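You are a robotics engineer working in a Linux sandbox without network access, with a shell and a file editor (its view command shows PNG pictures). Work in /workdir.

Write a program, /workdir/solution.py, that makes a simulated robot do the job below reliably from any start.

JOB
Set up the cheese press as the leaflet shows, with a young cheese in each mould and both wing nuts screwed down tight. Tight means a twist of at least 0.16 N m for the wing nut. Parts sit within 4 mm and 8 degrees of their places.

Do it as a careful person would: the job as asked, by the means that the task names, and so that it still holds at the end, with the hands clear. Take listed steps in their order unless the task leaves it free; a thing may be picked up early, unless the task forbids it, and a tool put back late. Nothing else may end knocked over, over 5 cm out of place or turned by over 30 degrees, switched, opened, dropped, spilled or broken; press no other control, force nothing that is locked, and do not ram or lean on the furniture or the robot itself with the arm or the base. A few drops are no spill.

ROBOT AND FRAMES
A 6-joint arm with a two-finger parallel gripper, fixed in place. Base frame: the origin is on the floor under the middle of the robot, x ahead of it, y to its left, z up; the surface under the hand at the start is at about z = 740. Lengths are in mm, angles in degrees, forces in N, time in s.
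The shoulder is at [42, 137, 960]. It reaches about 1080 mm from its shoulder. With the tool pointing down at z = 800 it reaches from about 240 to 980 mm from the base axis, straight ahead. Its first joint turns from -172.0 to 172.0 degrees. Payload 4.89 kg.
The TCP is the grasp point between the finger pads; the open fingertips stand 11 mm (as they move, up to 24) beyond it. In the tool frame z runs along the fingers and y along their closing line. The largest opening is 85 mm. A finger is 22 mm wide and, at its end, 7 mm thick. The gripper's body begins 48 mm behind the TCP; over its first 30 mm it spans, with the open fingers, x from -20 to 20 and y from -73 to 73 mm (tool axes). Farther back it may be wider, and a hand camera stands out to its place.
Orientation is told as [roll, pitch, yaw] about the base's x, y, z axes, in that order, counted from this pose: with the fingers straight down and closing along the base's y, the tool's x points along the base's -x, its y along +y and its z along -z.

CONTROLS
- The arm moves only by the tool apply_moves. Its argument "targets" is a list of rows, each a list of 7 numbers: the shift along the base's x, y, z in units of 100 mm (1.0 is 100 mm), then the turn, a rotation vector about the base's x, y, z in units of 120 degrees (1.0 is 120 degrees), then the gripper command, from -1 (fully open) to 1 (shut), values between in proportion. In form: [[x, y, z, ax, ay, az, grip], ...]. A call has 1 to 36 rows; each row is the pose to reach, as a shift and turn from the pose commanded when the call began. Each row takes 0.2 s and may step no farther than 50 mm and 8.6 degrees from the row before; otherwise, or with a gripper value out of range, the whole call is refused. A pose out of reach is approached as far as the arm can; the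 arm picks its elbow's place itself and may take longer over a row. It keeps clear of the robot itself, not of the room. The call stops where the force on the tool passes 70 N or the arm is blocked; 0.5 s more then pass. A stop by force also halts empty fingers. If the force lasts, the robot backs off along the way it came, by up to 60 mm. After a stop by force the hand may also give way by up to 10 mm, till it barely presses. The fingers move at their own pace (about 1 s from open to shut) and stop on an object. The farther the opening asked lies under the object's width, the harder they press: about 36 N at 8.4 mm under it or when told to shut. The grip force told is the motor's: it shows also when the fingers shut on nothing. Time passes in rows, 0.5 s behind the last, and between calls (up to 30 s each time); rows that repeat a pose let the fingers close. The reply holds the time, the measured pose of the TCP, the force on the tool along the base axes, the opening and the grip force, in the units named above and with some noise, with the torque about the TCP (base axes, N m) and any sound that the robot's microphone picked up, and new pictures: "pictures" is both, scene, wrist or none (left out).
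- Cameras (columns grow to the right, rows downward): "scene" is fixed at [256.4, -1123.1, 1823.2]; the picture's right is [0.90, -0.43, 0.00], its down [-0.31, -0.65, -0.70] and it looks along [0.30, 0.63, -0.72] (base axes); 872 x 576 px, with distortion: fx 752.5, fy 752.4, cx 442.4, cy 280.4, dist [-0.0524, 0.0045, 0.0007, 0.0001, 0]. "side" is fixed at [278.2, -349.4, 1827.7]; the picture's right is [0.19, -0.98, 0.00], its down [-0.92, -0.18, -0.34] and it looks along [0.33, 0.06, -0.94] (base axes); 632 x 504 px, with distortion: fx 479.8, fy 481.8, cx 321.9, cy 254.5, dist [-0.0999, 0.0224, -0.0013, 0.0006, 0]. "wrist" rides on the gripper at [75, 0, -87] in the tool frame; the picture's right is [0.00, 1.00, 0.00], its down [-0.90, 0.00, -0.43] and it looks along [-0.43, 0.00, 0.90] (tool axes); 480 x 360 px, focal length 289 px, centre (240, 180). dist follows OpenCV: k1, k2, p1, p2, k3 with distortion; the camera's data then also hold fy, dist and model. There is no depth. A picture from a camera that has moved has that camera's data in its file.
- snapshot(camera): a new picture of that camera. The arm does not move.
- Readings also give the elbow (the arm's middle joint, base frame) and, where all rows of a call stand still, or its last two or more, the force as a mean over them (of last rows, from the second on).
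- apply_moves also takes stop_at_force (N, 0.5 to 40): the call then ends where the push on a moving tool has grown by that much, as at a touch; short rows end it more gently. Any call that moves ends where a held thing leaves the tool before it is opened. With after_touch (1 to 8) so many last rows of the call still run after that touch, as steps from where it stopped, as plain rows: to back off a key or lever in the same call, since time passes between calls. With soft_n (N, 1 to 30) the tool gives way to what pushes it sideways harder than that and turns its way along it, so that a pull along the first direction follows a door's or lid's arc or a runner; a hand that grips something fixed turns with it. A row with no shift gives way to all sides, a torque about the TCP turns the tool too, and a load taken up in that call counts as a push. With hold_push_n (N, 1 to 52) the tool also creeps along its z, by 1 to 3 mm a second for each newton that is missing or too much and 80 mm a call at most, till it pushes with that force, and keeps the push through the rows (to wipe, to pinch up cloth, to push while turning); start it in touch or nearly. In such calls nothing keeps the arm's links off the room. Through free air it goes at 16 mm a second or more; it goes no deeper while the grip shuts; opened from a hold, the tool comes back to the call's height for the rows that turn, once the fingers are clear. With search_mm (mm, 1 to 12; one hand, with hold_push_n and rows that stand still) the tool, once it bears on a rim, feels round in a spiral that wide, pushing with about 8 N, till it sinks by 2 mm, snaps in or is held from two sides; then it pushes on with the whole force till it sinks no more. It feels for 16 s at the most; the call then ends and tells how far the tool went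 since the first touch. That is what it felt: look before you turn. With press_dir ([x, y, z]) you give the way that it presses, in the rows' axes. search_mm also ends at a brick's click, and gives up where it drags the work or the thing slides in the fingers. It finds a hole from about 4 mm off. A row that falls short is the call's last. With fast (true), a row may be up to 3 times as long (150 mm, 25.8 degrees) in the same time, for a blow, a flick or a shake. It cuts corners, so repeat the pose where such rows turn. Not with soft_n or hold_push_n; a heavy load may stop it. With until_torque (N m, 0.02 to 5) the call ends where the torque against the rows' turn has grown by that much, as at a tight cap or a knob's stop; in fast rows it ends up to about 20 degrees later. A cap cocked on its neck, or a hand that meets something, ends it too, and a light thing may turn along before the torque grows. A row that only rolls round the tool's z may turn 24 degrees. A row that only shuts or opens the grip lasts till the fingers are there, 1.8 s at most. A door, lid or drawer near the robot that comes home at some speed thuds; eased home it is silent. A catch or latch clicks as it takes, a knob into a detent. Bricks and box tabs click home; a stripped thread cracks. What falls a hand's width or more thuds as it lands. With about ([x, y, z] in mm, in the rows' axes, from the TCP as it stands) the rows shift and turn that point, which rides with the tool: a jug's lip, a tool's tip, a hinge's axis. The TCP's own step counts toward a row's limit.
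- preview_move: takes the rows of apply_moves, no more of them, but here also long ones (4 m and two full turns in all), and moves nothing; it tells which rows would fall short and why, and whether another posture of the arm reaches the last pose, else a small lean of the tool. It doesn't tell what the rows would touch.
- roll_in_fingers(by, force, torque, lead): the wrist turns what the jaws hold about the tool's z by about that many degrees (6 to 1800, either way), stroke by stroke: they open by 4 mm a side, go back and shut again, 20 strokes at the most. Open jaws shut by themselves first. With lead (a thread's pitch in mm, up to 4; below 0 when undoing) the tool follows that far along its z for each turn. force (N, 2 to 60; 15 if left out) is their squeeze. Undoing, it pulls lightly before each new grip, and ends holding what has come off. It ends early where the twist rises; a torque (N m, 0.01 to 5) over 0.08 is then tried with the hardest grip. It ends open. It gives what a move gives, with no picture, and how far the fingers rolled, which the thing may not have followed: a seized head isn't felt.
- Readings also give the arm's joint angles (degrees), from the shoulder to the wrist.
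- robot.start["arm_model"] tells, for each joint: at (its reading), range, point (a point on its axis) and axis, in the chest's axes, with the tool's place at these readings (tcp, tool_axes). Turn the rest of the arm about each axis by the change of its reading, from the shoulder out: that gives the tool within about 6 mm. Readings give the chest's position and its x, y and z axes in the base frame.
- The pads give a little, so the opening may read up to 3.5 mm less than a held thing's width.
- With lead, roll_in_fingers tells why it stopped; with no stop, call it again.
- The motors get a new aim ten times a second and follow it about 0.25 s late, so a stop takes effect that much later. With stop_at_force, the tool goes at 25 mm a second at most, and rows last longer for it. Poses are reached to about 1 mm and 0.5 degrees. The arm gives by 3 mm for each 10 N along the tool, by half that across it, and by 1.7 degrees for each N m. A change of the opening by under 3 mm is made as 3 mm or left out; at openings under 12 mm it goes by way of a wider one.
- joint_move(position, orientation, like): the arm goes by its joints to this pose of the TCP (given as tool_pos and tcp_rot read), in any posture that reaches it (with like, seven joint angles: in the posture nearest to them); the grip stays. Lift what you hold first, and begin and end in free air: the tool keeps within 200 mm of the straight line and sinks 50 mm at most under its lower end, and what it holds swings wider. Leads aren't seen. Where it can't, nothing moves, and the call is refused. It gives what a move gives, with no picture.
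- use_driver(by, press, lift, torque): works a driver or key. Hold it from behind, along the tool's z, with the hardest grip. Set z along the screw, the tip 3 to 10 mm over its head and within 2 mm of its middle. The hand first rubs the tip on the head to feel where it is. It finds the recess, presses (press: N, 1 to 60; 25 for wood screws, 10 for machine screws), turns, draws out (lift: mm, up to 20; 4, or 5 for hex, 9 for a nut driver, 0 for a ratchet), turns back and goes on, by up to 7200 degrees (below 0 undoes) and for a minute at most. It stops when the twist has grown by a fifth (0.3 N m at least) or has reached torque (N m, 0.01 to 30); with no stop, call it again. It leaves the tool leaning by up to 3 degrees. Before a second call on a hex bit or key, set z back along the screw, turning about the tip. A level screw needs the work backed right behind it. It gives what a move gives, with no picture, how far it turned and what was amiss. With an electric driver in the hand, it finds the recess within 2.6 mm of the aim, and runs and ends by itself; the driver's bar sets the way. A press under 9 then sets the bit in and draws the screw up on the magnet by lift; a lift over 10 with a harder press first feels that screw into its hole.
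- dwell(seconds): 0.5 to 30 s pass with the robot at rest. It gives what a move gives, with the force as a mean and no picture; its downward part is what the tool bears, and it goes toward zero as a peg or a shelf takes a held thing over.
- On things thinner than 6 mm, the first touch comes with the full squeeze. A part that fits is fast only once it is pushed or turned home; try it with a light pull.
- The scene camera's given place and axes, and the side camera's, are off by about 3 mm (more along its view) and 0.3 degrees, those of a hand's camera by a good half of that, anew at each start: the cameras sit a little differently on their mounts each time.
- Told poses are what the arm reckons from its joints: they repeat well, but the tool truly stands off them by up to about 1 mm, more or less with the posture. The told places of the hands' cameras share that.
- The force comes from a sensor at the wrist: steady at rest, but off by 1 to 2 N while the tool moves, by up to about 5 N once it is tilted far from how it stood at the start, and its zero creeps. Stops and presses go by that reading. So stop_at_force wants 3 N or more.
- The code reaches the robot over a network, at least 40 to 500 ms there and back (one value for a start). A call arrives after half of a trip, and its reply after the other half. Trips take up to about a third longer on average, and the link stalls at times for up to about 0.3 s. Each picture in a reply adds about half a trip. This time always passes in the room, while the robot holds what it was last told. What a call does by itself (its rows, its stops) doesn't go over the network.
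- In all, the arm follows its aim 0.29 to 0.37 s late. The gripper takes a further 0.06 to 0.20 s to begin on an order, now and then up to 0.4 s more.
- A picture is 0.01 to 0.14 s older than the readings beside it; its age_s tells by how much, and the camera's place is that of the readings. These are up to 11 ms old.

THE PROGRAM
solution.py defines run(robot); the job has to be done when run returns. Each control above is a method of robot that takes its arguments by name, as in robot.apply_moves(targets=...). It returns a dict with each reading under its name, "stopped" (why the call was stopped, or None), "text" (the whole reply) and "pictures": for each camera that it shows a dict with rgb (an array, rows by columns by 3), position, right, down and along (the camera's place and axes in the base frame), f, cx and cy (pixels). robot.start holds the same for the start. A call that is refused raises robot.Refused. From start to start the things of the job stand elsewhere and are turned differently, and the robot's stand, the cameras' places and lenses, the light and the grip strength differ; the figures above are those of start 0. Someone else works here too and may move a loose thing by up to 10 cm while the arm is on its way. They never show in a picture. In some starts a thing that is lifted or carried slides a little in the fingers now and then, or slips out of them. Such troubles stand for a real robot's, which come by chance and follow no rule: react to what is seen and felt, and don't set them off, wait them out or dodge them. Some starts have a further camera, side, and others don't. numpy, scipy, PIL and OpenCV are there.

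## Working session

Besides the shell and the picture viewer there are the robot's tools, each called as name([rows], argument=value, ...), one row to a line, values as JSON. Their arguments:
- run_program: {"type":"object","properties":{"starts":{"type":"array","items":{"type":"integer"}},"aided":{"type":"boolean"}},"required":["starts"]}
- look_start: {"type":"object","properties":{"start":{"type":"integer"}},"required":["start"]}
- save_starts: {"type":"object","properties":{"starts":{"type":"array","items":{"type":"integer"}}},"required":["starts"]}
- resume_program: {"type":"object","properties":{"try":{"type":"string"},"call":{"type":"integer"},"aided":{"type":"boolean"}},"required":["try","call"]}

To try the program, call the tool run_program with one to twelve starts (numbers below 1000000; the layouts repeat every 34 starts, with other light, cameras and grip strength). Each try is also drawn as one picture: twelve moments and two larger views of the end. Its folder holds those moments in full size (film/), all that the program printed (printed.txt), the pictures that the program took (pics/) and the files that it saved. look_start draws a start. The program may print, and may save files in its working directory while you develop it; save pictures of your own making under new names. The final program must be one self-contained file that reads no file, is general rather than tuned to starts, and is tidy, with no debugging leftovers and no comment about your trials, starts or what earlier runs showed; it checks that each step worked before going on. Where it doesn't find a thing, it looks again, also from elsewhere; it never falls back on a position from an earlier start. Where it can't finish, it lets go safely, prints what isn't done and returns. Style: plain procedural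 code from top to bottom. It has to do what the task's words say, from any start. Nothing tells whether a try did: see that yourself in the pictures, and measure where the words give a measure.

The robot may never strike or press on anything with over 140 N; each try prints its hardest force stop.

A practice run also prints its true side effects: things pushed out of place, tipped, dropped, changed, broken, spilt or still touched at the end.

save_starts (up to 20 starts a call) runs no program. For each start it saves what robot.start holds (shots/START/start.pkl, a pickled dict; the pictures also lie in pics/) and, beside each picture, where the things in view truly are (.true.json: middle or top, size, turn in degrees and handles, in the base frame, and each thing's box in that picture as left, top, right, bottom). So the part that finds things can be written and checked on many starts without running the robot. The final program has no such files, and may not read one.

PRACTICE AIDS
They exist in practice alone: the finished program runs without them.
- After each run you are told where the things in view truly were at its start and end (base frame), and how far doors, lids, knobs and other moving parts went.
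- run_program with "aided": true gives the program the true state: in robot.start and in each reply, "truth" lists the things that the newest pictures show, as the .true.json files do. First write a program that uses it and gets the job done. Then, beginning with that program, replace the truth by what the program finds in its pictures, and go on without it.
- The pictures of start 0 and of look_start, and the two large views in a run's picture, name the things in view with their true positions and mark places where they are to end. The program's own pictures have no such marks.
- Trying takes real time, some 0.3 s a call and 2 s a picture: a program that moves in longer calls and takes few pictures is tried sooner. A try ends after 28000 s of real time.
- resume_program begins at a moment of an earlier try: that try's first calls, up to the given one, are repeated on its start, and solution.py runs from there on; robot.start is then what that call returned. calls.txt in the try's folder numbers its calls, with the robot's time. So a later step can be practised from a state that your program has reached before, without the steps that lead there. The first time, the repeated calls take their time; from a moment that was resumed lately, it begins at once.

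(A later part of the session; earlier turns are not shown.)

```bash
cd /workdir; cat src/e_grips.py src/h_handling.py
```

```text
# ---------------------------------------------------------------- choosing grips and places
# For each shape: how deep between the fingers it is held, how much wider they open, how far
# they are told to shut, and its holds as (point, closing direction, width, cost).

GRIPS = {
    "tray": (6.5, 17, 0, [((0, side * 44.3, 13), Y, 3, 0) for side in SIDES]),
    "mould": (13, 14, 55, [((0, 0, 58 + up), None, 60.4, up) for up in (0, 4)]),
    "cheese": (8.5, 14, 48.8, [((0, 0, 32.5), None, 51, 0)]),
    "follower": (10, 16, 0, [((0, 0, 46 + up), None, 28, up) for up in (0, 4)]),
    "bar": (6, 9, 0, [((x, 0, 9), Y, 36, abs(x) / 3) for x in range(-120, 121, 40)]),
    "spring": (9, 14, 14, [((0, 0, 23 + up), None, 20, up) for up in (0, 4)]),
    "wing nut": (9.5, 12, 0, [((0, 0, 17.7), turn(Y, skew) @ X, 44, 1.5 * abs(skew)) for skew in (0, -15, 15)]
                 + [((0, 0, 9), Z, 19, 25)]),
}
HEAD_HOLDS = {"mould": [((0, 0, 12), None, 60.4, 0)], "follower": [((0, 0, 6), None, 52, 0)]}
RIM_GRIP = (5, 14, 0, [(29.2 * out + 66 * Z, out, 3.5, 0) for out in circle(1, 0)])
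TILTS, LEANS = [*range(-70, -40, 2), *range(-40, 37, 4)], (0, -5, 5, -10, 10)
HOVER = 65.0


def fingertip_height(tool, width):
    """How far the lowest corner of the fingertips is above the table."""
    return tool.p[2] - world.table - abs(tool.R[2]) @ [11, width / 2 + 7, fingertip(width)]


def grips(part, tilts, leans=(0,), yaw_step=10, kind=None):
    """The ways to take the part with the tool at these tilts and the fingers at these slopes."""
    depth, extra, shut, holds = kind or GRIPS[part.shape.name]
    for point, direction, width, cost in on_head(part) and HEAD_HOLDS.get(part.shape.name) or holds:
        if direction is not None:
            closing = part.R @ direction
            yaws = [heading(closing) + 90 * side for side in SIDES if abs(closing[2]) < 0.6]
        elif lying(part):
            yaws = [bearing(part) + yaw for yaw in (0, 180)]
        else:
            yaws = heading(part.p - world.shoulder) + np.arange(0, 360, yaw_step)
        spot = part.p + part.R @ point
        for yaw, tilt, lean in product(yaws, tilts, leans):
            R, sine = hand_turn(yaw, tilt, lean), np.sin(np.radians(tilt))
            beyond = fingertip(width) - (depth if abs(tilt) < 40 else min(depth, 7))
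            p = spot - R @ [6 * sine * (spot[2] < world.table + 20), 0, beyond]
            p[2] += max(0, 0.5 - fingertip_height(pose(p, R), width))
            if not lean or fingertip(width) - (spot - p) @ R[:, 2] - abs(R[2, 1]) * width / 2 > 1.5:
                yield Record(tool=pose(p, R), point=np.array(point), width=width, opening=width + extra, shut=shut,
                             cost=cost + 0.4 * abs(tilt) + 3 * abs(lean), tilt=tilt, release=part.R)


def pose_costs(tools, balls, parts):
    """What speaks against coming straight down to each pose; infinite where it cannot be done."""
    stances = np.array([stance(tool) for tool in tools])
    gaps, bends = np.full(len(tools), 30.0), np.full(len(tools), 180.0)
    for height in (0, HOVER, HOVER / 2):
        lifted = stances + [0, 0, height, 0, 0, 0]
        arm = arm_at(lifted)
        gaps[~arm.reached], bends = 0, np.minimum(bends, arm.bend)
        for batch in np.array_split(np.flatnonzero(gaps > 0.5), 1 + len(tools) // 300):
            gaps[batch] = np.minimum(gaps[batch], clearance(lifted[batch], balls, parts))
    costs = 150 / (abs(gaps) + 2) + 0.6 * np.maximum(0, 35 - bends) + 2 * abs(stances[:, 5] - stance(world.aim)[5])
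    return np.where(gaps > 0.5, costs, np.inf)


def best_grip(part, options, limit=np.inf):
    """The easiest of the grips over which the camera has the part in sight. After a mishap
    chance has a say, so that the same grip is not tried over and over."""
    options, obstacles = list(options), others(world.held or part)
    costs = np.array([grip.cost for grip in options], float)
    for opening in {grip.opening for grip in options}:
        group = [k for k, grip in enumerate(options) if grip.opening == opening]
        costs[group] += pose_costs([options[k].tool for k in group], hand_balls(opening), obstacles)
    corners = np.vstack(solid_corners([part]))
    for k in np.argsort(costs + world.chance.uniform(0, 5 * min(world.mishaps, 5), len(costs))):
        eye = compose(options[k].tool, world.mount).p + HOVER * Z
        if costs[k] < limit and hidden(corners, eye, obstacles).mean() < 0.4:
            return options[k]
    return None


def plain_grip(part):
    """The grip from straight above with which an upright part goes onto the press."""
    return best_grip(part, (g for g in grips(part, [0]) if g.cost == 0 and upright(part)), 55)


def righting_grip(part):
    """A grip from which the wrist can stand the part up, or so nearly that it settles on its
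    base. A part on its head is laid on its side first."""
    targets, lowest = [90] if on_head(part) else [0, 12, 24], 0
    if part.shape is NUT:
        targets, lowest = ([123], -3) if on_head(part) else ([0, 12, 24, 32], 0)
    options = []
    for grip, target, side in product(grips(part, (-60, -45, -30, -15, 0, 15, 30, 35)), targets, SIDES):
        swing = turn(unit(grip.tool.R[:, 1] * [1, 1, 0]), side * (tilt_of(part.R) - target))
        place = make_part(part.shape, part.p, swing @ part.R)
        after = compose(place, compose(inverse(part), grip.tool))
        if (abs(tilt_of(place.R) - target) < 3 and fingertip_height(after, grip.width) > lowest
                and -62 < np.degrees(np.arctan2(-after.R[2, 0], -after.R[2, 2])) < 37):
            options.append(Record(**{**vars(grip), "release": place.R, "cost": grip.cost + 0.6 * target}))
    return best_grip(part, options, 35 + min((grip.cost for grip in options), default=0))


def levelling_touch(nut):
    """A pose in which the fingertips' edges bear on both wings of a lying nut."""
    spot = np.array([*(nut.p + 19 * nut.R[:, 2])[:2], world.table + 6])
    options = []
    for side, tilt in product(SIDES, (0, 15, 30)):
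        R = hand_turn(bearing(nut) + 90 - 90 * side, side * tilt)
        options.append(Record(tool=pose(spot - R @ [11 * side, 0, fingertip(26)], R), width=26, opening=26, cost=tilt))
    return best_grip(nut, options)


def settled(place):
    """How a part comes to rest that is let go in this pose: if it leans, it tips back about its foot."""
    R = stood_up(place.R) if tilt_of(place.R) < 40 else place.R
    foot = place.shape.corners[(place.shape.corners @ place.R[2]).argmin()]
    return make_part(place.shape, place.p + place.R @ foot + R @ (place.shape.middle - foot), R)


def next_grip(part):
    return plain_grip(part) if upright(part) else righting_grip(part)


def fetching_grip(part):
    """Any grip that reaches the part, be it far away or in a tight spot."""
    return best_grip(part, grips(part, TILTS, (0,) if part.shape.round else LEANS, 2), 90)


def awkward_grip(part):
    """The last resort: a grip on a mould's near wall, or one with the very fingertips."""
    on_wall = part.shape is MOULD and upright(part) and best_grip(part, grips(part, TILTS, (-25, 25), kind=RIM_GRIP))
    return on_wall or best_grip(part, grips(part, TILTS, LEANS, 3, (4.5, *GRIPS[part.shape.name][1:])))


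def dragging_touch(part):
    """A pose in which the shut fingers bear on a low part's top, with the shift that gains most
    room. A lying part is drawn lengthwise if possible, since it rolls sideways."""
    corners = np.vstack(solid_corners([part]))
    top = corners[corners[:, 2] > corners[:, 2].max() - 0.5].mean(0)
    points = load_balls(part, part)[:, :3]
    shifts = [way for way in circle(25, 0) if distance_to(others(part), points + way / 5, 9).min()
              > distance_to(others(part), points, 9).min() - 0.5]
    if not shifts or (part.shape.round and upright(part)):
        return None
    shift = max(shifts, key=lambda way: np.sqrt(np.maximum(distance_to(others(part), points + way, 90), 0)).mean()
                + 0.02 * way @ unit(world.shoulder - top) + 0.4 * abs(way @ part.R[:, 2]))
    tools = [pose(top - R @ [-11 * np.sign(R[2, 0].round(3)), 0, fingertip(0)], R)
             for R in (hand_turn(yaw, tilt) for yaw in range(0, 360, 10) for tilt in (-40, -25, -10, 0, 10, 25))]
    ends = pose_costs([shifted(tool, shift) for tool in tools], hand_balls(0), others(part))
    return best_grip(part, [Record(tool=tool, width=0, opening=0, shift=shift, cost=cost + 50 * abs(tool.R[2, 0]))
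                            for tool, cost in zip(tools, ends)])


def free_place(part, R):
    """Where to set the held part down, turned like R but for its yaw, so that it is easy to
    take again: a pose on the stretch of table over which the parts were found."""
    spots = level_grid(world.slate.p + 20 * Z, 20, 25).reshape(-1, 3)
    spots = spots[(spots[:, :2] @ world.area[:, :2].T + world.area[:, 2]).max(1) < -15]
    room = distance_to(others(part), spots, 110)
    far = np.maximum(0, abs(length((spots - world.shoulder)[:, :2]) - 570) - 130)
    ranking = 0.06 * length(spots - part.p) + 0.3 * far - room
    balls = np.vstack([hand_balls(world.grip.opening), load_balls(part, world.grasp) + [0, 0, 0, 2.5]])
    for limit, spot in product((22, 45), spots[np.argsort(ranking)[:60]]):
        places = [make_part(part.shape, spot, turn(Z, yaw) @ R) for yaw in range(0, 360, 15)]
        costs = pose_costs([compose(place, inverse(world.grasp)) for place in places], balls, others(part))
        for k in np.argsort(costs)[:4 if upright(places[0]) else None]:
            if costs[k] < limit and next_grip(settled(places[k])):
                return places[k]
    raise RuntimeError(f"no free place for the {part.shape.name}")


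# ---------------------------------------------------------------- taking and putting

def confirm(part, views):
    """Refines the place of a part that is in view. A lying one may have rolled or tipped."""
    before = pose(part.p, part.R)
    rests = [turn(Z, bearing(part) + 90) @ R for R in part.shape.rests if lying(part) and abs(R[2, 2]) < 0.9]
    seen = fit_best(part, views, [before] + [make_part(part.shape, middle(part), R) for R in rests], (WIDE, NARROW))
    if part.shape in (BAR, TRAY):
        seen = find_ends(part, views)
    if seen < 0.5:
        set_pose(part, before)
        raise RuntimeError(f"the {part.shape.name} is not where it was")
    if part.shape is MOULD:
        find_mouth(part, views)


def see_grasp(view, leeway):
    """Refines how the held part sits in the fingers, and returns the picture's support."""
    seen = fit(world.held, [view], leeway, world.tool.R, NARROW if max(leeway) < 2 else WIDE)
    world.grasp = compose(inverse(world.tool), world.held)
    return seen


def check_grasp(view):
    """Notices if the held part has slid down or swung in the fingers."""
    part, before = world.held, compose(world.tool, world.grasp)
    sag = 1.0 if part.shape is TRAY else 0.1
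    scores = []
    for drop in range(15):
        set_pose(part, shifted(before, -drop * Z))
        scores.append(support(part, [view]) - 0.06 * (drop > 0))
    drop = np.argmax(scores) if max(scores) > 0.42 else 0
    set_pose(part, shifted(before, -drop * Z))
    tries = [(see_grasp(view, (0.5 if drop else 0.1, 0.1, 0.5 if drop else 0.1, sag, 0.3, 0.2)), world.grasp)]
    if tries[0][0] < world.grasp_support - 0.15:
        tries.append((see_grasp(view, (3, 0.2, 3, sag, 5, 0.5)) - 0.1, world.grasp))
    world.grasp = max(tries, key=lambda t: t[0])[1]
    set_pose(part, compose(world.tool, world.grasp))


def squeeze(part, grip):
    """Shuts the fingers on the part; on a cheese just so far that they carry it."""
    opening = grip.shut
    set_grip(opening)
    while part.shape is CHEESE and world.reading["finger_force"] < 3.6 and opening > grip.shut - 3:
        opening -= np.clip((5 - world.reading["finger_force"]) / 3.3, 0.4, 0.8)
        set_grip(opening + 6)
        set_grip(opening)


def between_fingers(part, point):
    """The part's pose once the fingers have drawn this point of it to their middle and set it square."""
    closing, spot = world.tool.R[:, 1], part.p + part.R @ point
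    R = turn(unit(np.cross(closing, Z)), 90 - angle_between(closing, Z)) @ part.R
    return pose(spot - closing * (closing @ (spot - world.tool.p)) - R @ point, R)


def aim_at(part, grip):
    """Brings the hand over the part by sight. Returns the pose to come down to."""
    if grip is None:
        raise RuntimeError(f"no way to grip the {part.shape.name}")
    world.focus, world.grip = middle(part), grip
    before, views = Record(**vars(part)), []
    if part.shape is BAR:
        across = bearing(part) + 90
        views = look_from(middle(part), [across if np.cos(np.radians(across)) > 0 else across + 180], 230)
    travel(shifted(grip.tool, HOVER * Z), grip.opening)
    views.append(look())
    confirm(part, views)
    if (abs(tilt_of(part.R) - tilt_of(before.R)) > 8 or part.R[:, 2] @ before.R[:, 2] < 0
            or roll_of(part) > roll_of(before) + 14):
        raise RuntimeError(f"the {part.shape.name} lies otherwise than it seemed")
    swivel = turn(Z, bearing(part) - bearing(before))
    goal = pose(middle(part) + swivel @ (grip.tool.p - middle(before)), swivel @ grip.tool.R)
    if not np.isfinite(pose_costs([goal], hand_balls(grip.opening - 2), others(part))[0]):
        raise RuntimeError(f"no room to grip the {part.shape.name}")
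    travel(shifted(goal, 45 * Z))
    return goal, views[:-1]


def take(part, grip):
    """Comes down on the part, grips it and lifts it."""
    goal, views = aim_at(part, grip)
    if lower(goal.p, [goal.p[2] - 4], force=5) > 2.5:
        raise RuntimeError(f"the fingers met something at the {part.shape.name}")
    before = middle(part)
    views.append(look())
    fit_on_table(part, views, 1.5)
    if support(part, views, unseen=1) < 0.35 or length(middle(part) - before) > 3:
        raise RuntimeError(f"the {part.shape.name} has shifted")
    squeeze(part, grip)
    if not holds():
        raise RuntimeError(f"the {part.shape.name} was not gripped")
    world.held, world.rest = part, stood_up(part.R) if upright(part) else part.R
    set_pose(part, between_fingers(part, grip.point))
    world.grasp_support = see_grasp(look(), (0.2 if part.shape is BAR else 1, 0.5, 0.1, 0.3 if upright(part) else 6, 0.3, 1))
    rise(30)


def level_wings(nut):
    """A nut that has rolled onto one wing gives no hold, so both are pressed onto the table."""
    goal, _ = aim_at(nut, levelling_touch(nut))
    lower(goal.p, [goal.p[2] + 8, goal.p[2]])
    rise()
    confirm(nut, [look()])


def drag_clear(part, touch):
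    """Presses lightly on a hemmed-in part and draws it along the table to where it has more room."""
    goal, _ = aim_at(part, touch)
    lower(goal.p - 5 * Z, [goal.p[2]], force=3)
    if not world.reading["stopped"] or world.tool.p[2] > goal.p[2] + 4:
        raise RuntimeError(f"the top of the {part.shape.name} was not felt")
    send([(touch.shift * k / 10, 0 * Z) for k in range(11)], hold_push_n=4)
    rise()
    part.p = part.p + touch.shift
    confirm(part, [look()])


def tool_for(place):
    """The tool's pose that brings the held part to a place."""
    return compose(place, inverse(world.grasp))


def bring_over(place, height):
    """Carries the held part to so high above a place, and looks how it then sits in the fingers."""
    travel(shifted(tool_for(place), (height + 25) * Z))
    world.focus, view = place.p, look()
    check_grasp(view)
    return view


def let_go():
    world.held = None
    set_grip(world.grip.opening)
    rise()


def put_down(R):
    """Sets the held part down at a free place, turned like R but for its yaw."""
    part = world.held
    place = free_place(part, R)
    bring_over(place, 0)
    goal = tool_for(place)
    travel(shifted(goal, 15 * Z))
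    if lower(goal.p - 1.2 * Z, [goal.p[2]]) > 13:
        raise RuntimeError(f"something is in the way of the {part.shape.name}")
    let_go()
    set_pose(part, settled(place))
    if not upright(part):
        note(world.robot.dwell(seconds=4))
    confirm(part, [look()])


def make_ready(part):
    """Fetches the part nearer and stands it up, till it can be taken from straight above."""
    require(part)
    for _ in range(7):
        if plain_grip(part):
            return
        if roll_of(part) > 11 and levelling_touch(part):
            level_wings(part)
        grip = next_grip(part) or fetching_grip(part)
        touch = None if grip else dragging_touch(part)
        if touch:
            drag_clear(part, touch)
        else:
            take(part, grip or awkward_grip(part))
            put_down(world.grip.release)
    raise RuntimeError(f"the {part.shape.name} cannot be made ready")
```

```bash
cd /workdir; cat src/i_press.py src/j_run.py
```

```text
# ---------------------------------------------------------------- building the press
# For each shape: the heights of its underside, over that of the thing it goes on, at which
# it comes to rest and at which it enters.

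SEATS = {"tray": (26, 32.5), "mould": (4, 10.4), "cheese": (4, 70), "follower": (44, 70),
         "bar": (130, ROD_TOP), "spring": (146, ROD_TOP), "wing nut": (186.5, ROD_TOP)}
NUT_SEATED, PITCH = 178.0, 1.45
TIGHT = 0.25


def seat_point(part, base, offset):
    """Where the part's underside comes to rest, and how far above that it enters."""
    rest, entry = SEATS[part.shape.name]
    return base.p + base.R @ [offset, 0, rest], entry - rest


def seat_turn(part, base, offset):
    """Of the turns in which the held part fits, the one that suits the arm best."""
    point, _ = seat_point(part, base, offset)
    if part.shape is NUT:
        return stood_up(hand_turn(heading(point - world.shoulder) + 90) @ world.grasp.R)
    if part.shape.round:
        turns = [turn(Z, yaw) @ stood_up(part.R) for yaw in range(0, 360, 10)]
    else:
        turns = [turn(Z, heading(base.R[:, 0]) + yaw) for yaw in (0, 180)]
    sunk = 45 * Z * (part.shape is CHEESE)
    costs = pose_costs([tool_for(pose(point + sunk, R)) for R in turns], hand_balls(world.grip.opening),
                       [other for other in others(part) if other is not base or base.shape is not MOULD])
    if not np.isfinite(costs).any():
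        raise RuntimeError(f"no room to put the {part.shape.name} in")
    return turns[costs.argmin()]


def check_base(base, view):
    if support(world.slate, [view], unseen=1) < 0.35:
        raise RuntimeError("the slate is not where it was")
    if base is not world.slate:
        fit(base, [view], (0.4, 0.4, 0, 0, 0, 0 if base.shape.round else 0.2), reaches=(2, 1.5))


def insert(part, base, offset, R):
    """Lowers the held part into its seat, feeling for the way in if it lands on a rim.
    Returns whether it got there."""
    point, entry = seat_point(part, base, offset)
    check_base(base, bring_over(pose(point, R), entry))
    point, entry = seat_point(part, base, offset)
    travel(shifted(tool_for(pose(point, R)), (entry + 12) * Z))
    goal = point - world.tool.R @ world.grasp.p
    marks = [goal[2], goal[2] + entry]
    if base.shape is MOULD:
        goal[2] = max(goal[2], base.p[2] + 72 + fingertip(world.grip.width))
    if lower(goal, marks) < 2.5:
        return True
    check_grasp(look())
    for _ in range(2):
        if part.p[2] - point[2] > 2.5 and part.shape is not CHEESE:
            send([(0 * Z, 0 * Z)] * 5, hold_push_n=3, search_mm=3)
            check_load()
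    return part.p[2] - point[2] < (20 if part.shape is SPRING else 2.5)


def spin(degrees, step, sink=0.0, **options):
    """Turns the tool about the upright, clockwise if below 0. True if nothing stopped it."""
    count = int(np.ceil(abs(degrees) / step))
    return send([(-sink * k / count * Z, degrees * k / count * Z) for k in range(1, count + 1)], **options)


def start_thread():
    """Turns the held nut on under a light push, and tries with a light pull if it has taken."""
    spin(-240, 20, hold_push_n=3)
    follow([world.aim] * 2)
    height, pushing = world.tool.p[2], world.reading["contact_force"][2]
    follow([shifted(world.aim, 2.5 * Z)] * 3)
    taken = world.tool.p[2] - height < 1 and world.reading["contact_force"][2] < pushing - 2
    follow([shifted(world.aim, -2.5 * Z)])
    check_load()
    return taken


def cheese_shows(mould, view):
    """Whether the inside of the mould is yellower than its wall."""
    away = unit((mould.p - camera(view).p) * [1, 1, 0])
    inside, wall = (np.median(sample(tone(view), project(view, mould.p + points[None]))[0], axis=0) for points in
                    (circle(6, 44) + 8 * away, circle(3, 45) * [0.3, 0.3, 1] - 30 * away))
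    return inside[1] > wall[1] + 0.03


def fit_over(part, point, heights, views):
    """Finds the part at one of these heights over the point, and returns its support."""
    fits, R = [], stood_up(part.R)
    for height in heights:
        set_pose(part, pose(point + height * Z, R))
        fits.append((fit(part, views, (1.5, 1.5, 1.5, 1, 1, 0 if part.shape.round else 2)), pose(part.p, part.R)))
    seen, best = max(fits, key=lambda f: f[0])
    set_pose(part, best)
    return seen


def check_seated(part, base, offset):
    """Looks whether the part sits in its place, and notes where exactly. When in doubt it looks
    from more sides, and also higher up, where the part may have caught."""
    point, _ = seat_point(part, base, offset)
    views = [look()] + (look_from(point, [heading(point - world.shoulder)], 200) if part.shape is TRAY else [])
    if part.shape is CHEESE:
        part.p = point
        part.known = cheese_shows(base, views[0]) or any(
            cheese_shows(base, view) for view in look_around(point + 45 * Z, 60, 200))
    elif part.p[2] > point[2] + 2.5 or fit_over(part, point, [0], views) < 0.62 or length(part.p - point) > 3:
        views += look_around(point + part.shape.middle, 70, 200)
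        part.known = fit_over(part, point, range(0, 48, 4), views) > 0.45
    part.placed = part.known and length(part.p - point) < 3.5 and tilt_of(part.R) < 6
    if not part.placed:
        raise RuntimeError(f"the {part.shape.name} does not sit in its place")
    if part.shape in (TRAY, MOULD):
        part.p[2], part.R = point[2], stood_up(part.R)
        fit(part, views, (1.5, 1.5, 0, 0, 0, 0 if part.shape.round else 1), reaches=NARROW)


def put_in(part, base, offset):
    """One step of the leaflet: the part goes onto the base, so far along it from its middle.
    A part that is nowhere on the table may have fallen into its seat. A nut that does not
    take the thread sits askew in the fingers, so it is not tried again with the same grip."""
    if not part.known:
        point, entry = seat_point(part, base, offset)
        look_from(point + entry * Z, [heading(point - world.shoulder)], 200)
        return check_seated(part, base, offset)
    make_ready(part)
    take(part, plain_grip(part))
    for _ in range(1 if part.shape is NUT else 3):
        if insert(part, base, offset, seat_turn(part, base, offset)) and (part.shape is not NUT or start_thread()):
            let_go()
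            return check_seated(part, base, offset)
        rise(max(20, base.p[2] + SEATS[part.shape.name][1] + 15 - part.p[2]))
    raise RuntimeError(f"the {part.shape.name} does not go in")


def twist():
    """The torque against turning clockwise, as the middle one of three readings."""
    readings = [world.reading["torque"][2]]
    for _ in range(2):
        note(world.robot.dwell(seconds=0.5))
        readings.append(world.reading["torque"][2])
    return float(np.median(readings))


def turn_nut(nut, degrees, step, **options):
    """Turns the gripped nut clockwise, following its thread. True if the torque stayed low."""
    before = world.tool.R
    free = spin(-degrees, step, PITCH * degrees / 360, **options)
    turned = (30 - heading((world.tool.R @ before.T)[:, 0])) % 360 - 30
    nut.R = turn(Z, -turned) @ nut.R
    nut.p[2] = max(nut.p[2] - PITCH * turned / 360, world.slate.p[2] + NUT_SEATED)
    return free


def screw_down(nut):
    """Grips the nut by its hub and runs it down by half turns, then tightens it by degrees."""
    world.focus = nut.p
    world.grip = Record(width=18, opening=55)
    reach = (fingertip(18) + 4) * Z
    tools = [pose(nut.p + reach, hand_turn(heading(nut.R[:, 0]) + yaw)) for yaw in (0, 180)]
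    tool = min(tools, key=lambda t: abs(stance(t)[5] + 1.4))
    travel(shifted(tool, 45 * Z), world.grip.opening)
    if lower(tool.p, [], force=5) > 2.5:
        raise RuntimeError("the fingers met something at the wing nut")
    for _ in range(24):
        idle = world.reading["torque"][2]
        set_grip(0)
        if not holds():
            raise RuntimeError("the wing nut was not gripped")
        room = 140 - np.degrees(stance(world.aim)[5])
        if not turn_nut(nut, min(180, room), 8, until_torque=0.11):
            for _ in range(22):
                torque = twist() - idle
                if torque >= TIGHT:
                    let_go()
                    return check_screwed_down(nut, torque)
                turn_nut(nut, 2, 2)
        set_grip(world.grip.opening)
        back = np.clip(np.degrees(stance(world.aim)[5]) + 170, 0, 359) // 180 * 180
        if back:
            spin(back, 23)
    raise RuntimeError("the wing nut does not get tight")


def check_screwed_down(nut, torque):
    views = look_around(nut.p + 8 * Z, 60, 180)
    fit(nut, views, (0.5, 0.5, 3, 0, 0, 20), reaches=WIDE)
    gap = nut.p[2] - world.slate.p[2] - NUT_SEATED
    if gap > 3:
        raise RuntimeError(f"the wing nut is stuck {gap:.0f} mm above its spring")
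    print(f"wing nut tightened to {torque:.2f} N m")


# ---------------------------------------------------------------- the job

def recover():
    """After a mishap: gets clear, looks where things are now, and puts down what is held."""
    if not world.held:
        set_grip(max(world.grip.opening, world.width))
    rise()
    if world.area is not None:
        spot = np.array([*world.focus[:2], world.table + 20])
        take_stock(look_around(spot, 60, 340), spot, 260, toppled=True)
        if any(part.shape is not LEAFLET for part in missing()):
            search_table()
        require(world.slate)
    if world.held:
        put_down(world.rest)


def insist(action, *arguments):
    """Does one step, and tries it anew after each mishap."""
    for world.mishaps in range(10):
        try:
            if world.mishaps:
                recover()
            return action(*arguments)
        except RuntimeError as error:
            print(f"Trouble: {error}.")
    raise RuntimeError("too many mishaps")


def withdraw():
    """Sets down what is still held and takes the hand up and away."""
    if world.held:
        try:
            put_down(world.rest)
        except RuntimeError:
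            pass
    if world.held:
        lower(world.aim.p - (middle(world.held)[2] - world.table) * Z, [])
    let_go()
    overview([(420, world.aim.p[1] / 2)])


def begin(robot):
    start = robot.start
    world.robot, world.held, world.wood, world.area = robot, None, None, None
    note(start)
    world.aim, world.focus, world.opening = world.tool, world.tool.p, OPEN
    world.grip = Record(width=OPEN, opening=OPEN)
    world.shoulder = np.add(start["chest position"], start["arm_model"]["point"][0])
    world.table, world.wall = 740.0, np.inf
    world.mishaps, world.chance = 0, np.random.default_rng(0)
    picture = start["pictures"]["wrist"]
    eye = pose(picture["position"], np.transpose([picture[axis] for axis in ("right", "down", "along")]))
    world.mount = compose(inverse(world.tool), eye)
    world.mount.R = Rotation.from_matrix(world.mount.R).as_matrix()
    world.parts = [make_part(shape, 0 * Z, np.eye(3)) for shape in SHAPES + SHAPES[4:]]
    for part in world.parts:
        part.known = False
    world.slate = world.parts[0]


def run(robot):
    begin(robot)
    slate = world.slate
    (tray,), moulds, cheeses, followers, (bar,), springs, nuts = (
        [part for part in world.parts if part.shape is shape]
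        for shape in (TRAY, MOULD, CHEESE, FOLLOWER, BAR, SPRING, NUT))
    steps = [("find the parts", find_everything), ("feel the slate", feel_height), ("measure the rods", gauge_rods)]
    steps += [("find the parts", refine_places)]
    steps += [("bring the parts within reach", make_ready, part) for part in world.parts[2:]]
    steps += [("put the tray on the slate", put_in, tray, slate, 0)]
    steps += [("stand a mould in the tray", put_in, m, tray, side * SEAT_X) for m, side in zip(moulds, SIDES)]
    steps += [("put a cheese in a mould", put_in, c, m, 0) for c, m in zip(cheeses, moulds)]
    steps += [("set a follower on a cheese", put_in, f, m, 0) for f, m in zip(followers, moulds)]
    steps += [("measure the rods", gauge_rods), ("lay the bar on the followers", put_in, bar, slate, 0)]
    steps += [("slip a spring over a rod", put_in, s, slate, side * ROD_X) for s, side in zip(springs, SIDES)]
    steps += [("start a wing nut on a rod", put_in, n, slate, side * ROD_X) for n, side in zip(nuts, SIDES)]
    steps += [("screw a wing nut down tight", screw_down, nut) for nut in nuts]
    try:
        while steps:
            insist(*steps[0][1:])
            steps.pop(0)
        print("The press is set up.")
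    except (RuntimeError, robot.Refused) as error:
        print(f"Gave up: {error}. Not done: {'; '.join(dict.fromkeys(step[0] for step in steps))}.")
    try:
        withdraw()
    except (RuntimeError, robot.Refused) as error:
        print(f"The hand could not withdraw: {error}.")
```

```bash
cd /workdir; cat src/c_vision.py src/d_arm.py
```

```text
# ---------------------------------------------------------------- seeing

def make_view(picture, tool, width):
    """A picture from the hand camera with the tool's pose, and masks of what the fingers
    (past_fingers) and the held thing (clear) leave in sight."""
    rgb = np.asarray(picture["rgb"], np.float32)
    view = Record(rgb=rgb, tool=tool, f=picture["f"], tone=None,
                  centre=np.array([picture["cx"], picture["cy"]]) - 0.5)
    view.past_fingers = 1 - paint(view, [tool.p + c @ tool.R.T for c in finger_corners(width)])
    load = paint(view, solid_corners([world.held] if world.held else []))
    view.clear = view.past_fingers * (1 - cv2.dilate(load, np.ones((5, 5))))
    return view


def camera(view):
    return compose(view.tool, world.mount)


def project(view, points, eye=None):
    eye = eye or camera(view)
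    local = (points - eye.p) @ eye.R
    return view.centre + view.f * local[..., :2] / np.maximum(local[..., 2:], 1.0)


def sample(image, uv, how=cv2.INTER_LINEAR):
    uv = np.clip(uv, -1e4, 1e4).astype(np.float32)
    return cv2.remap(image, uv[..., 0], uv[..., 1], how)


def fill(size, point_sets):
    """A mask of the convex hulls of some sets of pixel places."""
    mask = np.zeros(size, np.uint8)
    for points in point_sets:
        outline = cv2.convexHull(np.round(np.clip(points, -2e4, 2e4) * 8).astype(np.int32))
        cv2.fillConvexPoly(mask, outline, 1, shift=3)
    return mask.astype(np.float32)


def paint(view, corner_sets):
    return fill(view.rgb.shape[:2], [project(view, corners) for corners in corner_sets])


def solid_corners(parts):
    return [part.p + solid.corners @ part.R.T for part in parts for solid in part.shape.solids]


def within(tones, limits):
    """1 where a tone lies within the limits, 0 where it does not, with soft borders."""
    low, high = np.transpose(limits)
    depth = np.minimum(tones - low, high - tones) / [0.15, 0.025, 0.015]
    return np.clip(depth.min(2) + 0.5, 0, 1).astype(np.float32)


def tone(view):
    """Brightness, yellowness and redness of each pixel, as logarithms relative to the table
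    round about it. Sheen and shade count as table where no sharp edge sets them off."""
    if view.tone is None:
        red, green, blue = np.log(cv2.GaussianBlur(view.rgb, (0, 0), 0.8) + 12).transpose(2, 0, 1)
        raw = np.dstack([green, green - blue, red - green + 0.55 * (blue - green)])
        pixels = raw[view.clear > 0][::11]
        view.wood = np.median(pixels, axis=0) if world.wood is None else world.wood
        for spread in (0.08, 0.05, 0.03, 0.03):
            near = length((pixels - view.wood) / [10, 1, 1]) < spread
            if near.sum() > 300:
                view.wood = np.median(pixels[near], axis=0)
        raw -= view.wood
        soft = cv2.GaussianBlur(raw * np.float32([1, 2, 2]), (0, 0), 1)
        slope = length(np.dstack(np.gradient(soft, axis=(0, 1))))
        steep = slope > np.clip(3.5 * np.median(slope[view.clear > 0]), 0.03, 0.06)
        patches, count = ndimage.label(~ndimage.binary_dilation(steep) & (view.clear > 0))
        woody = ndimage.mean(within(raw, WOOD), patches, np.arange(count + 1)) > 0.6
        weight = (woody[patches] & (patches > 0))[2::4, 2::4, None].astype(np.float32)
        total = cv2.GaussianBlur(np.dstack([raw[2::4, 2::4] * weight, weight]), (0, 0), 5)
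        view.tone = raw - cv2.resize(total[..., :3] / (total[..., 3:] + 0.02), raw.shape[1::-1])
        view.tone[..., 1] += np.interp(view.tone[..., 0], [-0.7, -0.1, 0.15, 0.5], [-0.035, -0.012, 0.01, 0.08])
    return view.tone


def table_colour(views):
    for view in views:
        tone(view)
        view.tone = None
    return np.median([view.wood for view in views], axis=0)


def level_grid(centre, cells, cell):
    """Points of a square, level grid; rows run along x and columns along y."""
    steps = np.arange(-cells, cells + 1) * cell
    return centre + steps[:, None, None] * X + steps[None, :, None] * Y


def hidden(points, eye, parts):
    """Which points lie behind some solid as seen from the eye."""
    blocked = np.zeros(len(points), bool)
    for part in parts:
        local, origin = (points - part.p) @ part.R, (eye - part.p) @ part.R
        rays = origin - local
        for solid in part.shape.solids:
            near = length(np.cross(solid.middle - local, unit(rays))) < solid.radius
            if near.any():
                height = local[near] @ solid.faces[:, :3].T + solid.faces[:, 3] + 0.3
                rate = rays[near] @ solid.faces[:, :3].T
                crossing = -height / np.where(abs(rate) < 1e-9, 1e-9, rate)
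                enter = np.where(rate < 0, crossing, 0).max(1, initial=0)
                leave = np.where(rate >= 0, crossing, 1).min(1, initial=1)
                blocked[near] |= enter < leave
    return blocked


def visible_edges(part, view):
    """Edge points that should show: in the part's frame, as pixels, and their normals there."""
    eye = camera(view)
    points, along, face_a, face_b = part.shape.edges.transpose(1, 0, 2)
    rays = (eye.p - part.p) @ part.R - points
    front_a, front_b = (rays * face_a).sum(1) > 0, (rays * face_b).sum(1) > 0
    sharp = (face_a * face_b).sum(1) < 0.7
    shown = (front_a != front_b) | (sharp & front_a)
    points, along = points[shown], along[shown]
    placed = part.p + points @ part.R.T
    uv = project(view, placed, eye)
    normals = unit(project(view, placed + 0.1 * along @ part.R.T, eye) - uv)[:, ::-1] * [1, -1]
    mask = view.past_fingers if part is world.held else view.clear
    keep = sample(mask, uv[:, None] + normals[:, None] * [[-2], [2]]).min(1) > 0.99
    keep[keep] = ~hidden(placed[keep], eye.p, others(part) + [part])
    return points[keep], uv[keep], normals[keep]


def nearest_edges(view, uv, normals, reach):
    """For each point, the offset along its normal to a strong edge near it, and if there is one."""
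    steps = np.arange(-reach - 1, reach + 1.01, 0.5)
    line = uv[:, None] + steps[:, None] * normals[:, None]
    sideways = normals[:, None, ::-1] * [1, -1]
    profile = sum(sample(view.rgb, line + k * sideways, cv2.INTER_CUBIC) for k in (-1, 0, 1)) / 3
    slope = length(profile[:, 2:] - profile[:, :-2])
    before, peak, after = slope[:, :-2], slope[:, 1:-1], slope[:, 2:]
    score = peak * (peak >= before) * (peak >= after) * np.exp(-0.7 * (steps[2:-2] / reach) ** 2)
    best = np.arange(len(uv)), score.argmax(1)
    bend = np.minimum(before[best] - 2 * peak[best] + after[best], -1e-6)
    offset = steps[2:-2][best[1]] + np.clip(0.25 * (before[best] - after[best]) / bend, -0.25, 0.25)
    return offset, score[best] > 12


def edge_matches(part, views, reach):
    matches = []
    for view in views:
        points, uv, normals = visible_edges(part, view)
        if len(points):
            offset, found = nearest_edges(view, uv, normals, reach)
            matches.append(Record(view=view, points=points, normals=normals, offset=offset,
                                  found=found, target=uv + normals * offset[:, None]))
    return matches


def support(part, views, unseen=0.0):
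    """The share of the part's edges that the pictures bear out; unseen if they hardly show it."""
    hits = [m.found & (abs(m.offset) < np.clip(170 / length(middle(part) - camera(m.view).p), 1.1, 1.7))
            for m in edge_matches(part, views, 2)]
    return (sum(h.sum() for h in hits) / part.shape.crisp + 10 * unseen) / (sum(map(len, hits)) + 10)


NARROW, WIDE = (3, 2, 1.5), (12, 8, 5, 3, 2, 1.5)


def fit(part, views, leeway, axes=np.eye(3), reaches=(5, 3, 2, 1.5), mount_leeway=(0,) * 6):
    """Moves the part onto its edges in the pictures and returns their support. leeway is the
    doubt about its shift along and turn about the axes; mount_leeway that about the camera."""
    leeway = np.array([*leeway, *mount_leeway], float)
    free = leeway > 0
    first, pivot, mount = pose(part.p, part.R), middle(part), world.mount

    def apply(values):
        change = np.zeros(12)
        change[free] = values * leeway[free]
        spin = turn(axes @ change[3:6], 1)
        part.p, part.R = pivot + axes @ change[:3] + spin @ (first.p - pivot), spin @ first.R
        world.mount = compose(mount, pose(change[6:9], turn(change[9:], 1)))

    def misfit(values, matches, scale):
        apply(values)
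        gaps = [((project(m.view, part.p + m.points @ part.R.T) - m.target) * m.normals).sum(1)[m.found]
                for m in matches]
        return np.concatenate([np.sign(g) * scale * np.sqrt(np.log1p((g / scale) ** 2)) for g in gaps] + [1.5 * values])

    values = np.zeros(free.sum())
    for reach in reaches:
        matches = edge_matches(part, views, reach)
        values = least_squares(misfit, values, args=(matches, reach / 3), xtol=1e-4, ftol=1e-4, max_nfev=12).x
        apply(values)
    return support(part, views)


def fit_on_table(part, views, doubt=4.0, reaches=(5, 3, 2, 1.5)):
    """Fits a part that rests as it did: it may slide and turn, and a nut may roll on its hub."""
    spin = 8 if lying(part) or not part.shape.round else 0
    roll = 4 if part.shape is NUT and abs(part.R[2, 2]) < 0.1 else 0
    return fit(part, views, (doubt, doubt, 0, roll, 0, spin), turn(Z, bearing(part)), reaches)


def fit_best(part, views, guesses, schedules):
    """Fits the part from each of some poses, keeps the best and returns its support."""
    fits = []
    for guess, reaches in product(guesses, schedules):
        set_pose(part, guess)
        fits.append((fit_on_table(part, views, reaches=reaches), pose(part.p, part.R)))
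    seen, best = max(fits, key=lambda f: f[0])
    set_pose(part, best)
    return seen


def find_ends(part, views):
    """A long part's sides fit wherever it lies along them, so it is slid till its ends fit too."""
    start = pose(part.p, part.R)

    def seen(shift):
        set_pose(part, shifted(start, shift * start.R[:, 0]))
        return support(part, views) - 0.03 * (shift != 0)

    shift = max(range(-100, 101, 2), key=seen)
    return fit_best(part, views, [shifted(start, shift * start.R[:, 0])], [NARROW])


def fit_roughly_known(part, views, doubt):
    """The leaflet is tried from several poses, as its printed frame is easily taken for its edge."""
    if part.shape is not LEAFLET:
        return fit_on_table(part, views, doubt, (int(doubt), 4, 3, 2, 1.5))
    guesses = [compose(part, pose(k * X, turn(Z, yaw))) for k in (-9, -3, 3) for yaw in (-3, 0, 3)]
    return fit_best(part, views, guesses, [(4, 2, 1.5)])


def outline_match(shape, spot, rest, layers):
    """The rest pose near a spot whose outline best parts the shape's colour from the table."""
    cell = max(1.5, length(shape.size) / 70)
    inner, slack = int(0.62 * length(shape.size) / cell) + 6, int(6 + 0.2 * length(shape.size) / cell)
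    grid = level_grid(spot, inner + slack, cell)
    warped = [(camera(view).p, cv2.split(sample(maps, project(view, grid)))) for view, maps in layers]
    warped.sort(key=lambda w: -w[1][2][2 * slack:-2 * slack, 2 * slack:-2 * slack].mean() / length(w[0] - spot))

    def rate(yaw):
        part = make_part(shape, spot, turn(Z, yaw) @ rest)
        sums = np.zeros((4, 2 * slack + 1, 2 * slack + 1))
        for eye, (own, wood, shown) in warped[:4]:
            flat = [eye + (c - eye) * (spot[2] - eye[2]) / (c[:, 2:] - eye[2]) for c in solid_corners([part])]
            inside = fill((2 * inner + 1,) * 2, [(f - spot)[:, 1::-1] / cell + inner for f in flat])
            around = cv2.dilate(inside, np.ones((9, 9))) - inside
            for total, image, mask in zip(sums, (own - wood, shown) * 2, (inside, inside, around, around)):
                total += cv2.matchTemplate(image, mask, cv2.TM_CCORR) / max(mask.sum(), 1)
        score = (sums[0] / (sums[1] + 0.15) - sums[2] / (sums[3] + 0.15)) / 2
        part.p[:2] += (np.array(np.unravel_index(score.argmax(), score.shape)) - slack) * cell
        return Record(score=score.max(), part=part, yaw=yaw)

    yaws = np.arange(0, 360, 15) if abs(rest[2, 2]) < 0.9 else shape.yaws
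    best = max(map(rate, yaws), key=lambda r: r.score)
    for step in (7, 3.5, 1.5) if len(yaws) > 1 else ():
        best = max([best, rate(best.yaw - step), rate(best.yaw + step)], key=lambda r: r.score)
    best.settled = abs(middle(best.part) - spot)[:2].max() < 0.5 * slack * cell
    return best


def detect(shape, views, centre, radius, rests, count=1):
    """Up to count things of this shape on the table, among what known things do not explain."""
    layers = []
    for view in views:
        unexplained = view.clear * (1 - cv2.dilate(paint(view, solid_corners(others())), np.ones((3, 3))))
        wood = within(tone(view), WOOD)
        maps = np.dstack([within(tone(view), shape.colour) * (1 - wood), wood, np.ones_like(wood)])
        layers.append((view, maps * unexplained[..., None]))
    level = world.table + min(shape.size[2] / 2, 25)
    grid = level_grid(np.array([*centre[:2], level]), int(radius / 4), 4)
    total = sum(sample(maps, project(view, grid)) for view, maps in layers)
    own, wood = (total[..., k] / (total[..., 2] + 0.3) for k in (0, 1))
    blur = np.sqrt(shape.size[0] * shape.size[1]) / 14
    heat = (ndimage.gaussian_filter(own, blur) - ndimage.gaussian_filter(own, 3 * blur)) \
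        * np.minimum(1, 2 * ndimage.gaussian_filter(wood, 3 * blur))
    peaks = np.argwhere((heat == ndimage.maximum_filter(heat, int(4 * blur) + 3)) & (heat > 0.03))
    rated = []
    for peak, rest in product(sorted(map(tuple, peaks), key=lambda peak: -heat[peak])[:count + 4], rests):
        match = outline_match(shape, grid[peak], rest, layers)
        for _ in range(2):
            if match.score > 0.2 and not match.settled:
                match = outline_match(shape, np.array([*middle(match.part)[:2], level]), rest, layers)
        if match.score > (0.3 if shape is LEAFLET else 0.43):
            match.edges = fit_roughly_known(match.part, views, 4 + blur / 2)
            rated.append(match)
    found = []
    for match in sorted(rated, key=lambda r: -r.score * r.edges ** 2):
        sure = match.edges > 0.55 and (upright(match.part) or match.score * match.edges > 0.41)
        if sure and all(length(middle(match.part) - middle(f)) > shape.size[1] for f in found):
            found.append(match.part)
    return found[:count]


def find_mouth(mould, views):
    """A mould's outline is the same either way round, so its ends are told by their look:
    the closed one is evenly lit, the mouth is not."""
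    def facing(view):
        return unit(camera(view).p - middle(mould)) @ mould.R[:, 2]

    for view in sorted(views, key=lambda view: -abs(facing(view))):
        disc = np.vstack([circle(radius, 70 * (facing(view) > 0)) for radius in (5, 10, 14, 18, 21, 24)])
        points = mould.p + disc @ mould.R.T
        uv = project(view, points[None])
        if (abs(facing(view)) > 0.5 and sample(view.clear, uv).min() > 0.99
                and not hidden(points, camera(view).p, others(mould)).any()):
            closed = np.log(sample(view.rgb, uv).mean(2) + 12).std() < 0.12
            if closed == (facing(view) > 0):
                set_pose(mould, compose(mould, pose(70 * Z, ON_HEAD)))
            return


# ---------------------------------------------------------------- the arm and its room
# A stance is the TCP's place followed by three wrist angles in radians: the dip of the
# wrist's middle link and the last two joints. Straight lines between stances are paths.

UPPER_ARM, FOREARM, WRIST_ASIDE, WRIST_LINK, WRIST_TO_TCP = 425.0, 392.0, 134.0, 100.0, 242.0


def stance(tool):
    along = tool.R[:, 2]
    wrist = tool.p - WRIST_TO_TCP * along - world.shoulder
    swing = np.arctan2(wrist[1], wrist[0]) - np.arcsin(min(1, WRIST_ASIDE / length(wrist[:2])))
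    out = np.array([np.cos(swing), np.sin(swing), 0])
    aside = np.cross(Z, out)
    link = unit(np.cross(along, aside))
    return np.array([*tool.p, np.arctan2(-link[2], link @ out), np.arccos(along @ aside),
                     np.arctan2(-tool.R[:, 0] @ np.cross(along, link), -tool.R[:, 0] @ link)])


def arm_at(stances):
    """For each stance: the tool's axes, the elbow's bend, if it is reached, and the arm as balls."""
    p = stances[:, :3] - world.shoulder
    dip, sway, roll = stances[:, 3:].T[..., None]
    offset = (WRIST_ASIDE + WRIST_TO_TCP * np.cos(sway[:, 0])) / length(p[:, :2])
    swing = np.arctan2(p[:, 1], p[:, 0]) - np.arcsin(np.clip(offset, -1, 1))
    out = np.c_[np.cos(swing), np.sin(swing), 0 * swing]
    aside = np.cross(Z, out)
    link = np.cos(dip) * out - np.sin(dip) * Z
    along = np.cos(sway) * aside - np.sin(sway) * (np.cos(dip) * Z + np.sin(dip) * out)
    across = -np.cos(roll) * link - np.sin(roll) * np.cross(along, link)
    wrist = p - WRIST_TO_TCP * along
    end = wrist - WRIST_LINK * link - WRIST_ASIDE * aside
    cosine = (length(end) ** 2 - UPPER_ARM ** 2 - FOREARM ** 2) / (2 * UPPER_ARM * FOREARM)
    bend = np.arccos(np.clip(cosine, -1, 1))
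    lean = np.arctan2((end * out).sum(1), end[:, 2]) \
        - np.arctan2(FOREARM * np.sin(bend), UPPER_ARM + FOREARM * np.cos(bend))
    elbow = UPPER_ARM * (np.sin(lean)[:, None] * out + np.cos(lean)[:, None] * Z)
    balls = ([(elbow + k * aside, 65) for k in (25, 85, 145)]
             + [(elbow + k * (end - elbow), 57) for k in np.linspace(0.14, 1.04, 16)]
             + [(end + k * aside, 45) for k in np.linspace(34, WRIST_ASIDE + 12, 6)]
             + [(wrist - k * link, 45) for k in np.linspace(-12, 130, 7)]
             + [(wrist + k * along, 45) for k in (-28, -5, 18, 41, 64)]
             + [(wrist + k * along, 41) for k in (80, 98, 115)])
    bend = np.degrees(bend)
    reached = (bend > 6) & (bend < 150) & (abs(roll[:, 0]) < np.radians(173)) & (abs(sway[:, 0] - np.pi / 2) < 1.1)
    return Record(R=np.stack([across, np.cross(along, across), along], axis=2), bend=bend, reached=reached,
                  balls=np.stack([b[0] for b in balls], axis=1) + world.shoulder, radii=[b[1] for b in balls])


def hand_balls(width):
    """The gripper and its camera as rows of x, y, z and radius in the tool frame."""
    y, z = width / 2, fingertip(width)
    finger = ([(x, y + 4, z - k, 4.5) for x in (-7, 0, 7) for k in (4, 12, 22, 32)]
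              + [(x, y + 6.5, z - k, 5.5) for x in (-4, 4) for k in (13, 22, 31, 40)]
              + [(x, y + k, z - 53, 10) for x in (-5, 5) for k in (10, 24)]
              + [(0, y / 2 + 36, -58, 17), (0, 50, -80, 20), (0, 22, -66, 21)])
    body = ([(0, 0, -98, 42), (0, 0, -115, 41), (80, 0, -98, 23), (50, 0, -115, 18)]
            + [(-34, y, z, 22) for y in (-8, 8) for z in (-88, -108)])
    return np.vstack([body, finger, np.multiply(finger, [1, -1, 1, 1])])


def load_balls(part, grasp):
    """A part as a heap of small balls, in the frame in which it has this pose."""
    steps = [np.linspace(-size / 2 + 3, size / 2 - 3, int(size / 12) + 2) for size in part.shape.size]
    points = part.shape.middle + np.array(list(product(*steps)))
    points = points[distance_to([part], part.p + points @ part.R.T, 9) < 1.5]
    return np.c_[grasp.p + points @ grasp.R.T, np.full(len(points), 5)]


def distance_to(parts, points, limits):
    """How far each point is from the nearest of the parts, up to its limit."""
    distances = np.broadcast_to(limits, points.shape[:-1]).astype(float).ravel()
    for part in parts:
        local = (points.reshape(-1, 3) - part.p) @ part.R
        close = np.flatnonzero((abs(local - part.shape.middle) - part.shape.size / 2).max(1) < distances)
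        for solid in part.shape.solids:
            near = close[(abs(local[close] - solid.middle) - solid.size / 2).max(1) < distances[close]]
            outside = (local[near] @ solid.hull[:, :3].T + solid.hull[:, 3]).max(1)
            distances[near] = np.minimum(distances[near], outside)
    return distances.reshape(points.shape[:-1])


def clearance(stances, balls, parts):
    """For each stance, the gap (up to 30) between robot and room; -99 if it is out of reach."""
    arm = arm_at(stances)
    hand = stances[:, None, :3] + balls[:, :3] @ arm.R.transpose(0, 2, 1)
    centres = np.concatenate([arm.balls, hand], axis=1)
    radii = np.r_[arm.radii, balls[:, 3]]
    above_table = centres[..., 2] - world.table + np.where(radii < 8, 15, 0)
    room = np.minimum(above_table, world.wall - centres[..., 0])
    gaps = np.minimum(room, distance_to(parts, centres, radii + 30)) - radii
    return np.where(arm.reached, gaps.min(1), -99)


def raised(start, height, spare_bend):
    """The stance lifted to a height, and drawn in or pushed out as far as the elbow asks."""
    if start[2] >= height:
        return start
    inward = unit((world.shoulder - start[:3]) * [1, 1, 0])
    shifts = sorted(range(-160, 400, 4), key=abs)
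    tries = np.array([[*(start[:2] + k * inward[:2]), height, *start[3:]] for k in shifts])
    bends = arm_at(tries).bend
    return tries[np.argmax((bends > min(22, arm_at(start[None]).bend[0]) + spare_bend) & (bends < 144))]


def leg(a, b):
    """Stances from a to b, one for each row, gathering and losing speed gently."""
    fine = a + np.linspace(0, 1, 9)[:, None] * (b - a)
    R = arm_at(fine).R
    rows = 8 * max(length(b[:3] - a[:3]) / 8 / 46, length(rotvec(R[1:] @ R[:-1].transpose(0, 2, 1))).max() / 8)
    count = int(np.ceil(rows)) + 2 if rows > 1 else 2
    speeds = np.minimum(1, np.minimum(np.arange(1, count + 1), np.arange(count, 0, -1)) / 3)
    return a + (np.cumsum(speeds) / speeds.sum())[:, None] * (b - a)


def plan_path(start, goal, balls, parts):
    """The corners of a low way up, across and down that keeps well clear, or None."""
    a, b = stance(start), stance(goal)
    lowest = 0 if length(goal.p - start.p) < 90 else 150
    best, least = None, np.inf
    for spare_bend, height in product((0, 35), world.table + np.array([lowest, 180, 210, 240, 270, 300, 340, 390, 440])):
        if least < 2 or (best and spare_bend):
            break
        corners = [a, raised(a, height, spare_bend), raised(b, height, spare_bend), b]
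        path = np.vstack([np.linspace(c, d, 2 + int(length((d - c) * [1, 1, 1, 240, 240, 140]) / 10))
                          for c, d in zip(corners, corners[1:])])
        gaps = clearance(path, balls, parts)
        gone = np.r_[0, np.cumsum(length(np.diff(path[:, :3], axis=0)))]
        wanted = np.minimum(np.minimum(gaps[0] + 0.15 * gone, gaps[-1] + 0.15 * (gone[-1] - gone)), 20)
        lack = (wanted - gaps).max()
        if gaps[-1] > 0 and gaps.min() > min(gaps[0], gaps[-1], 10) - 2.5 and lack < least - 2:
            best, least = corners, lack
    return best
```

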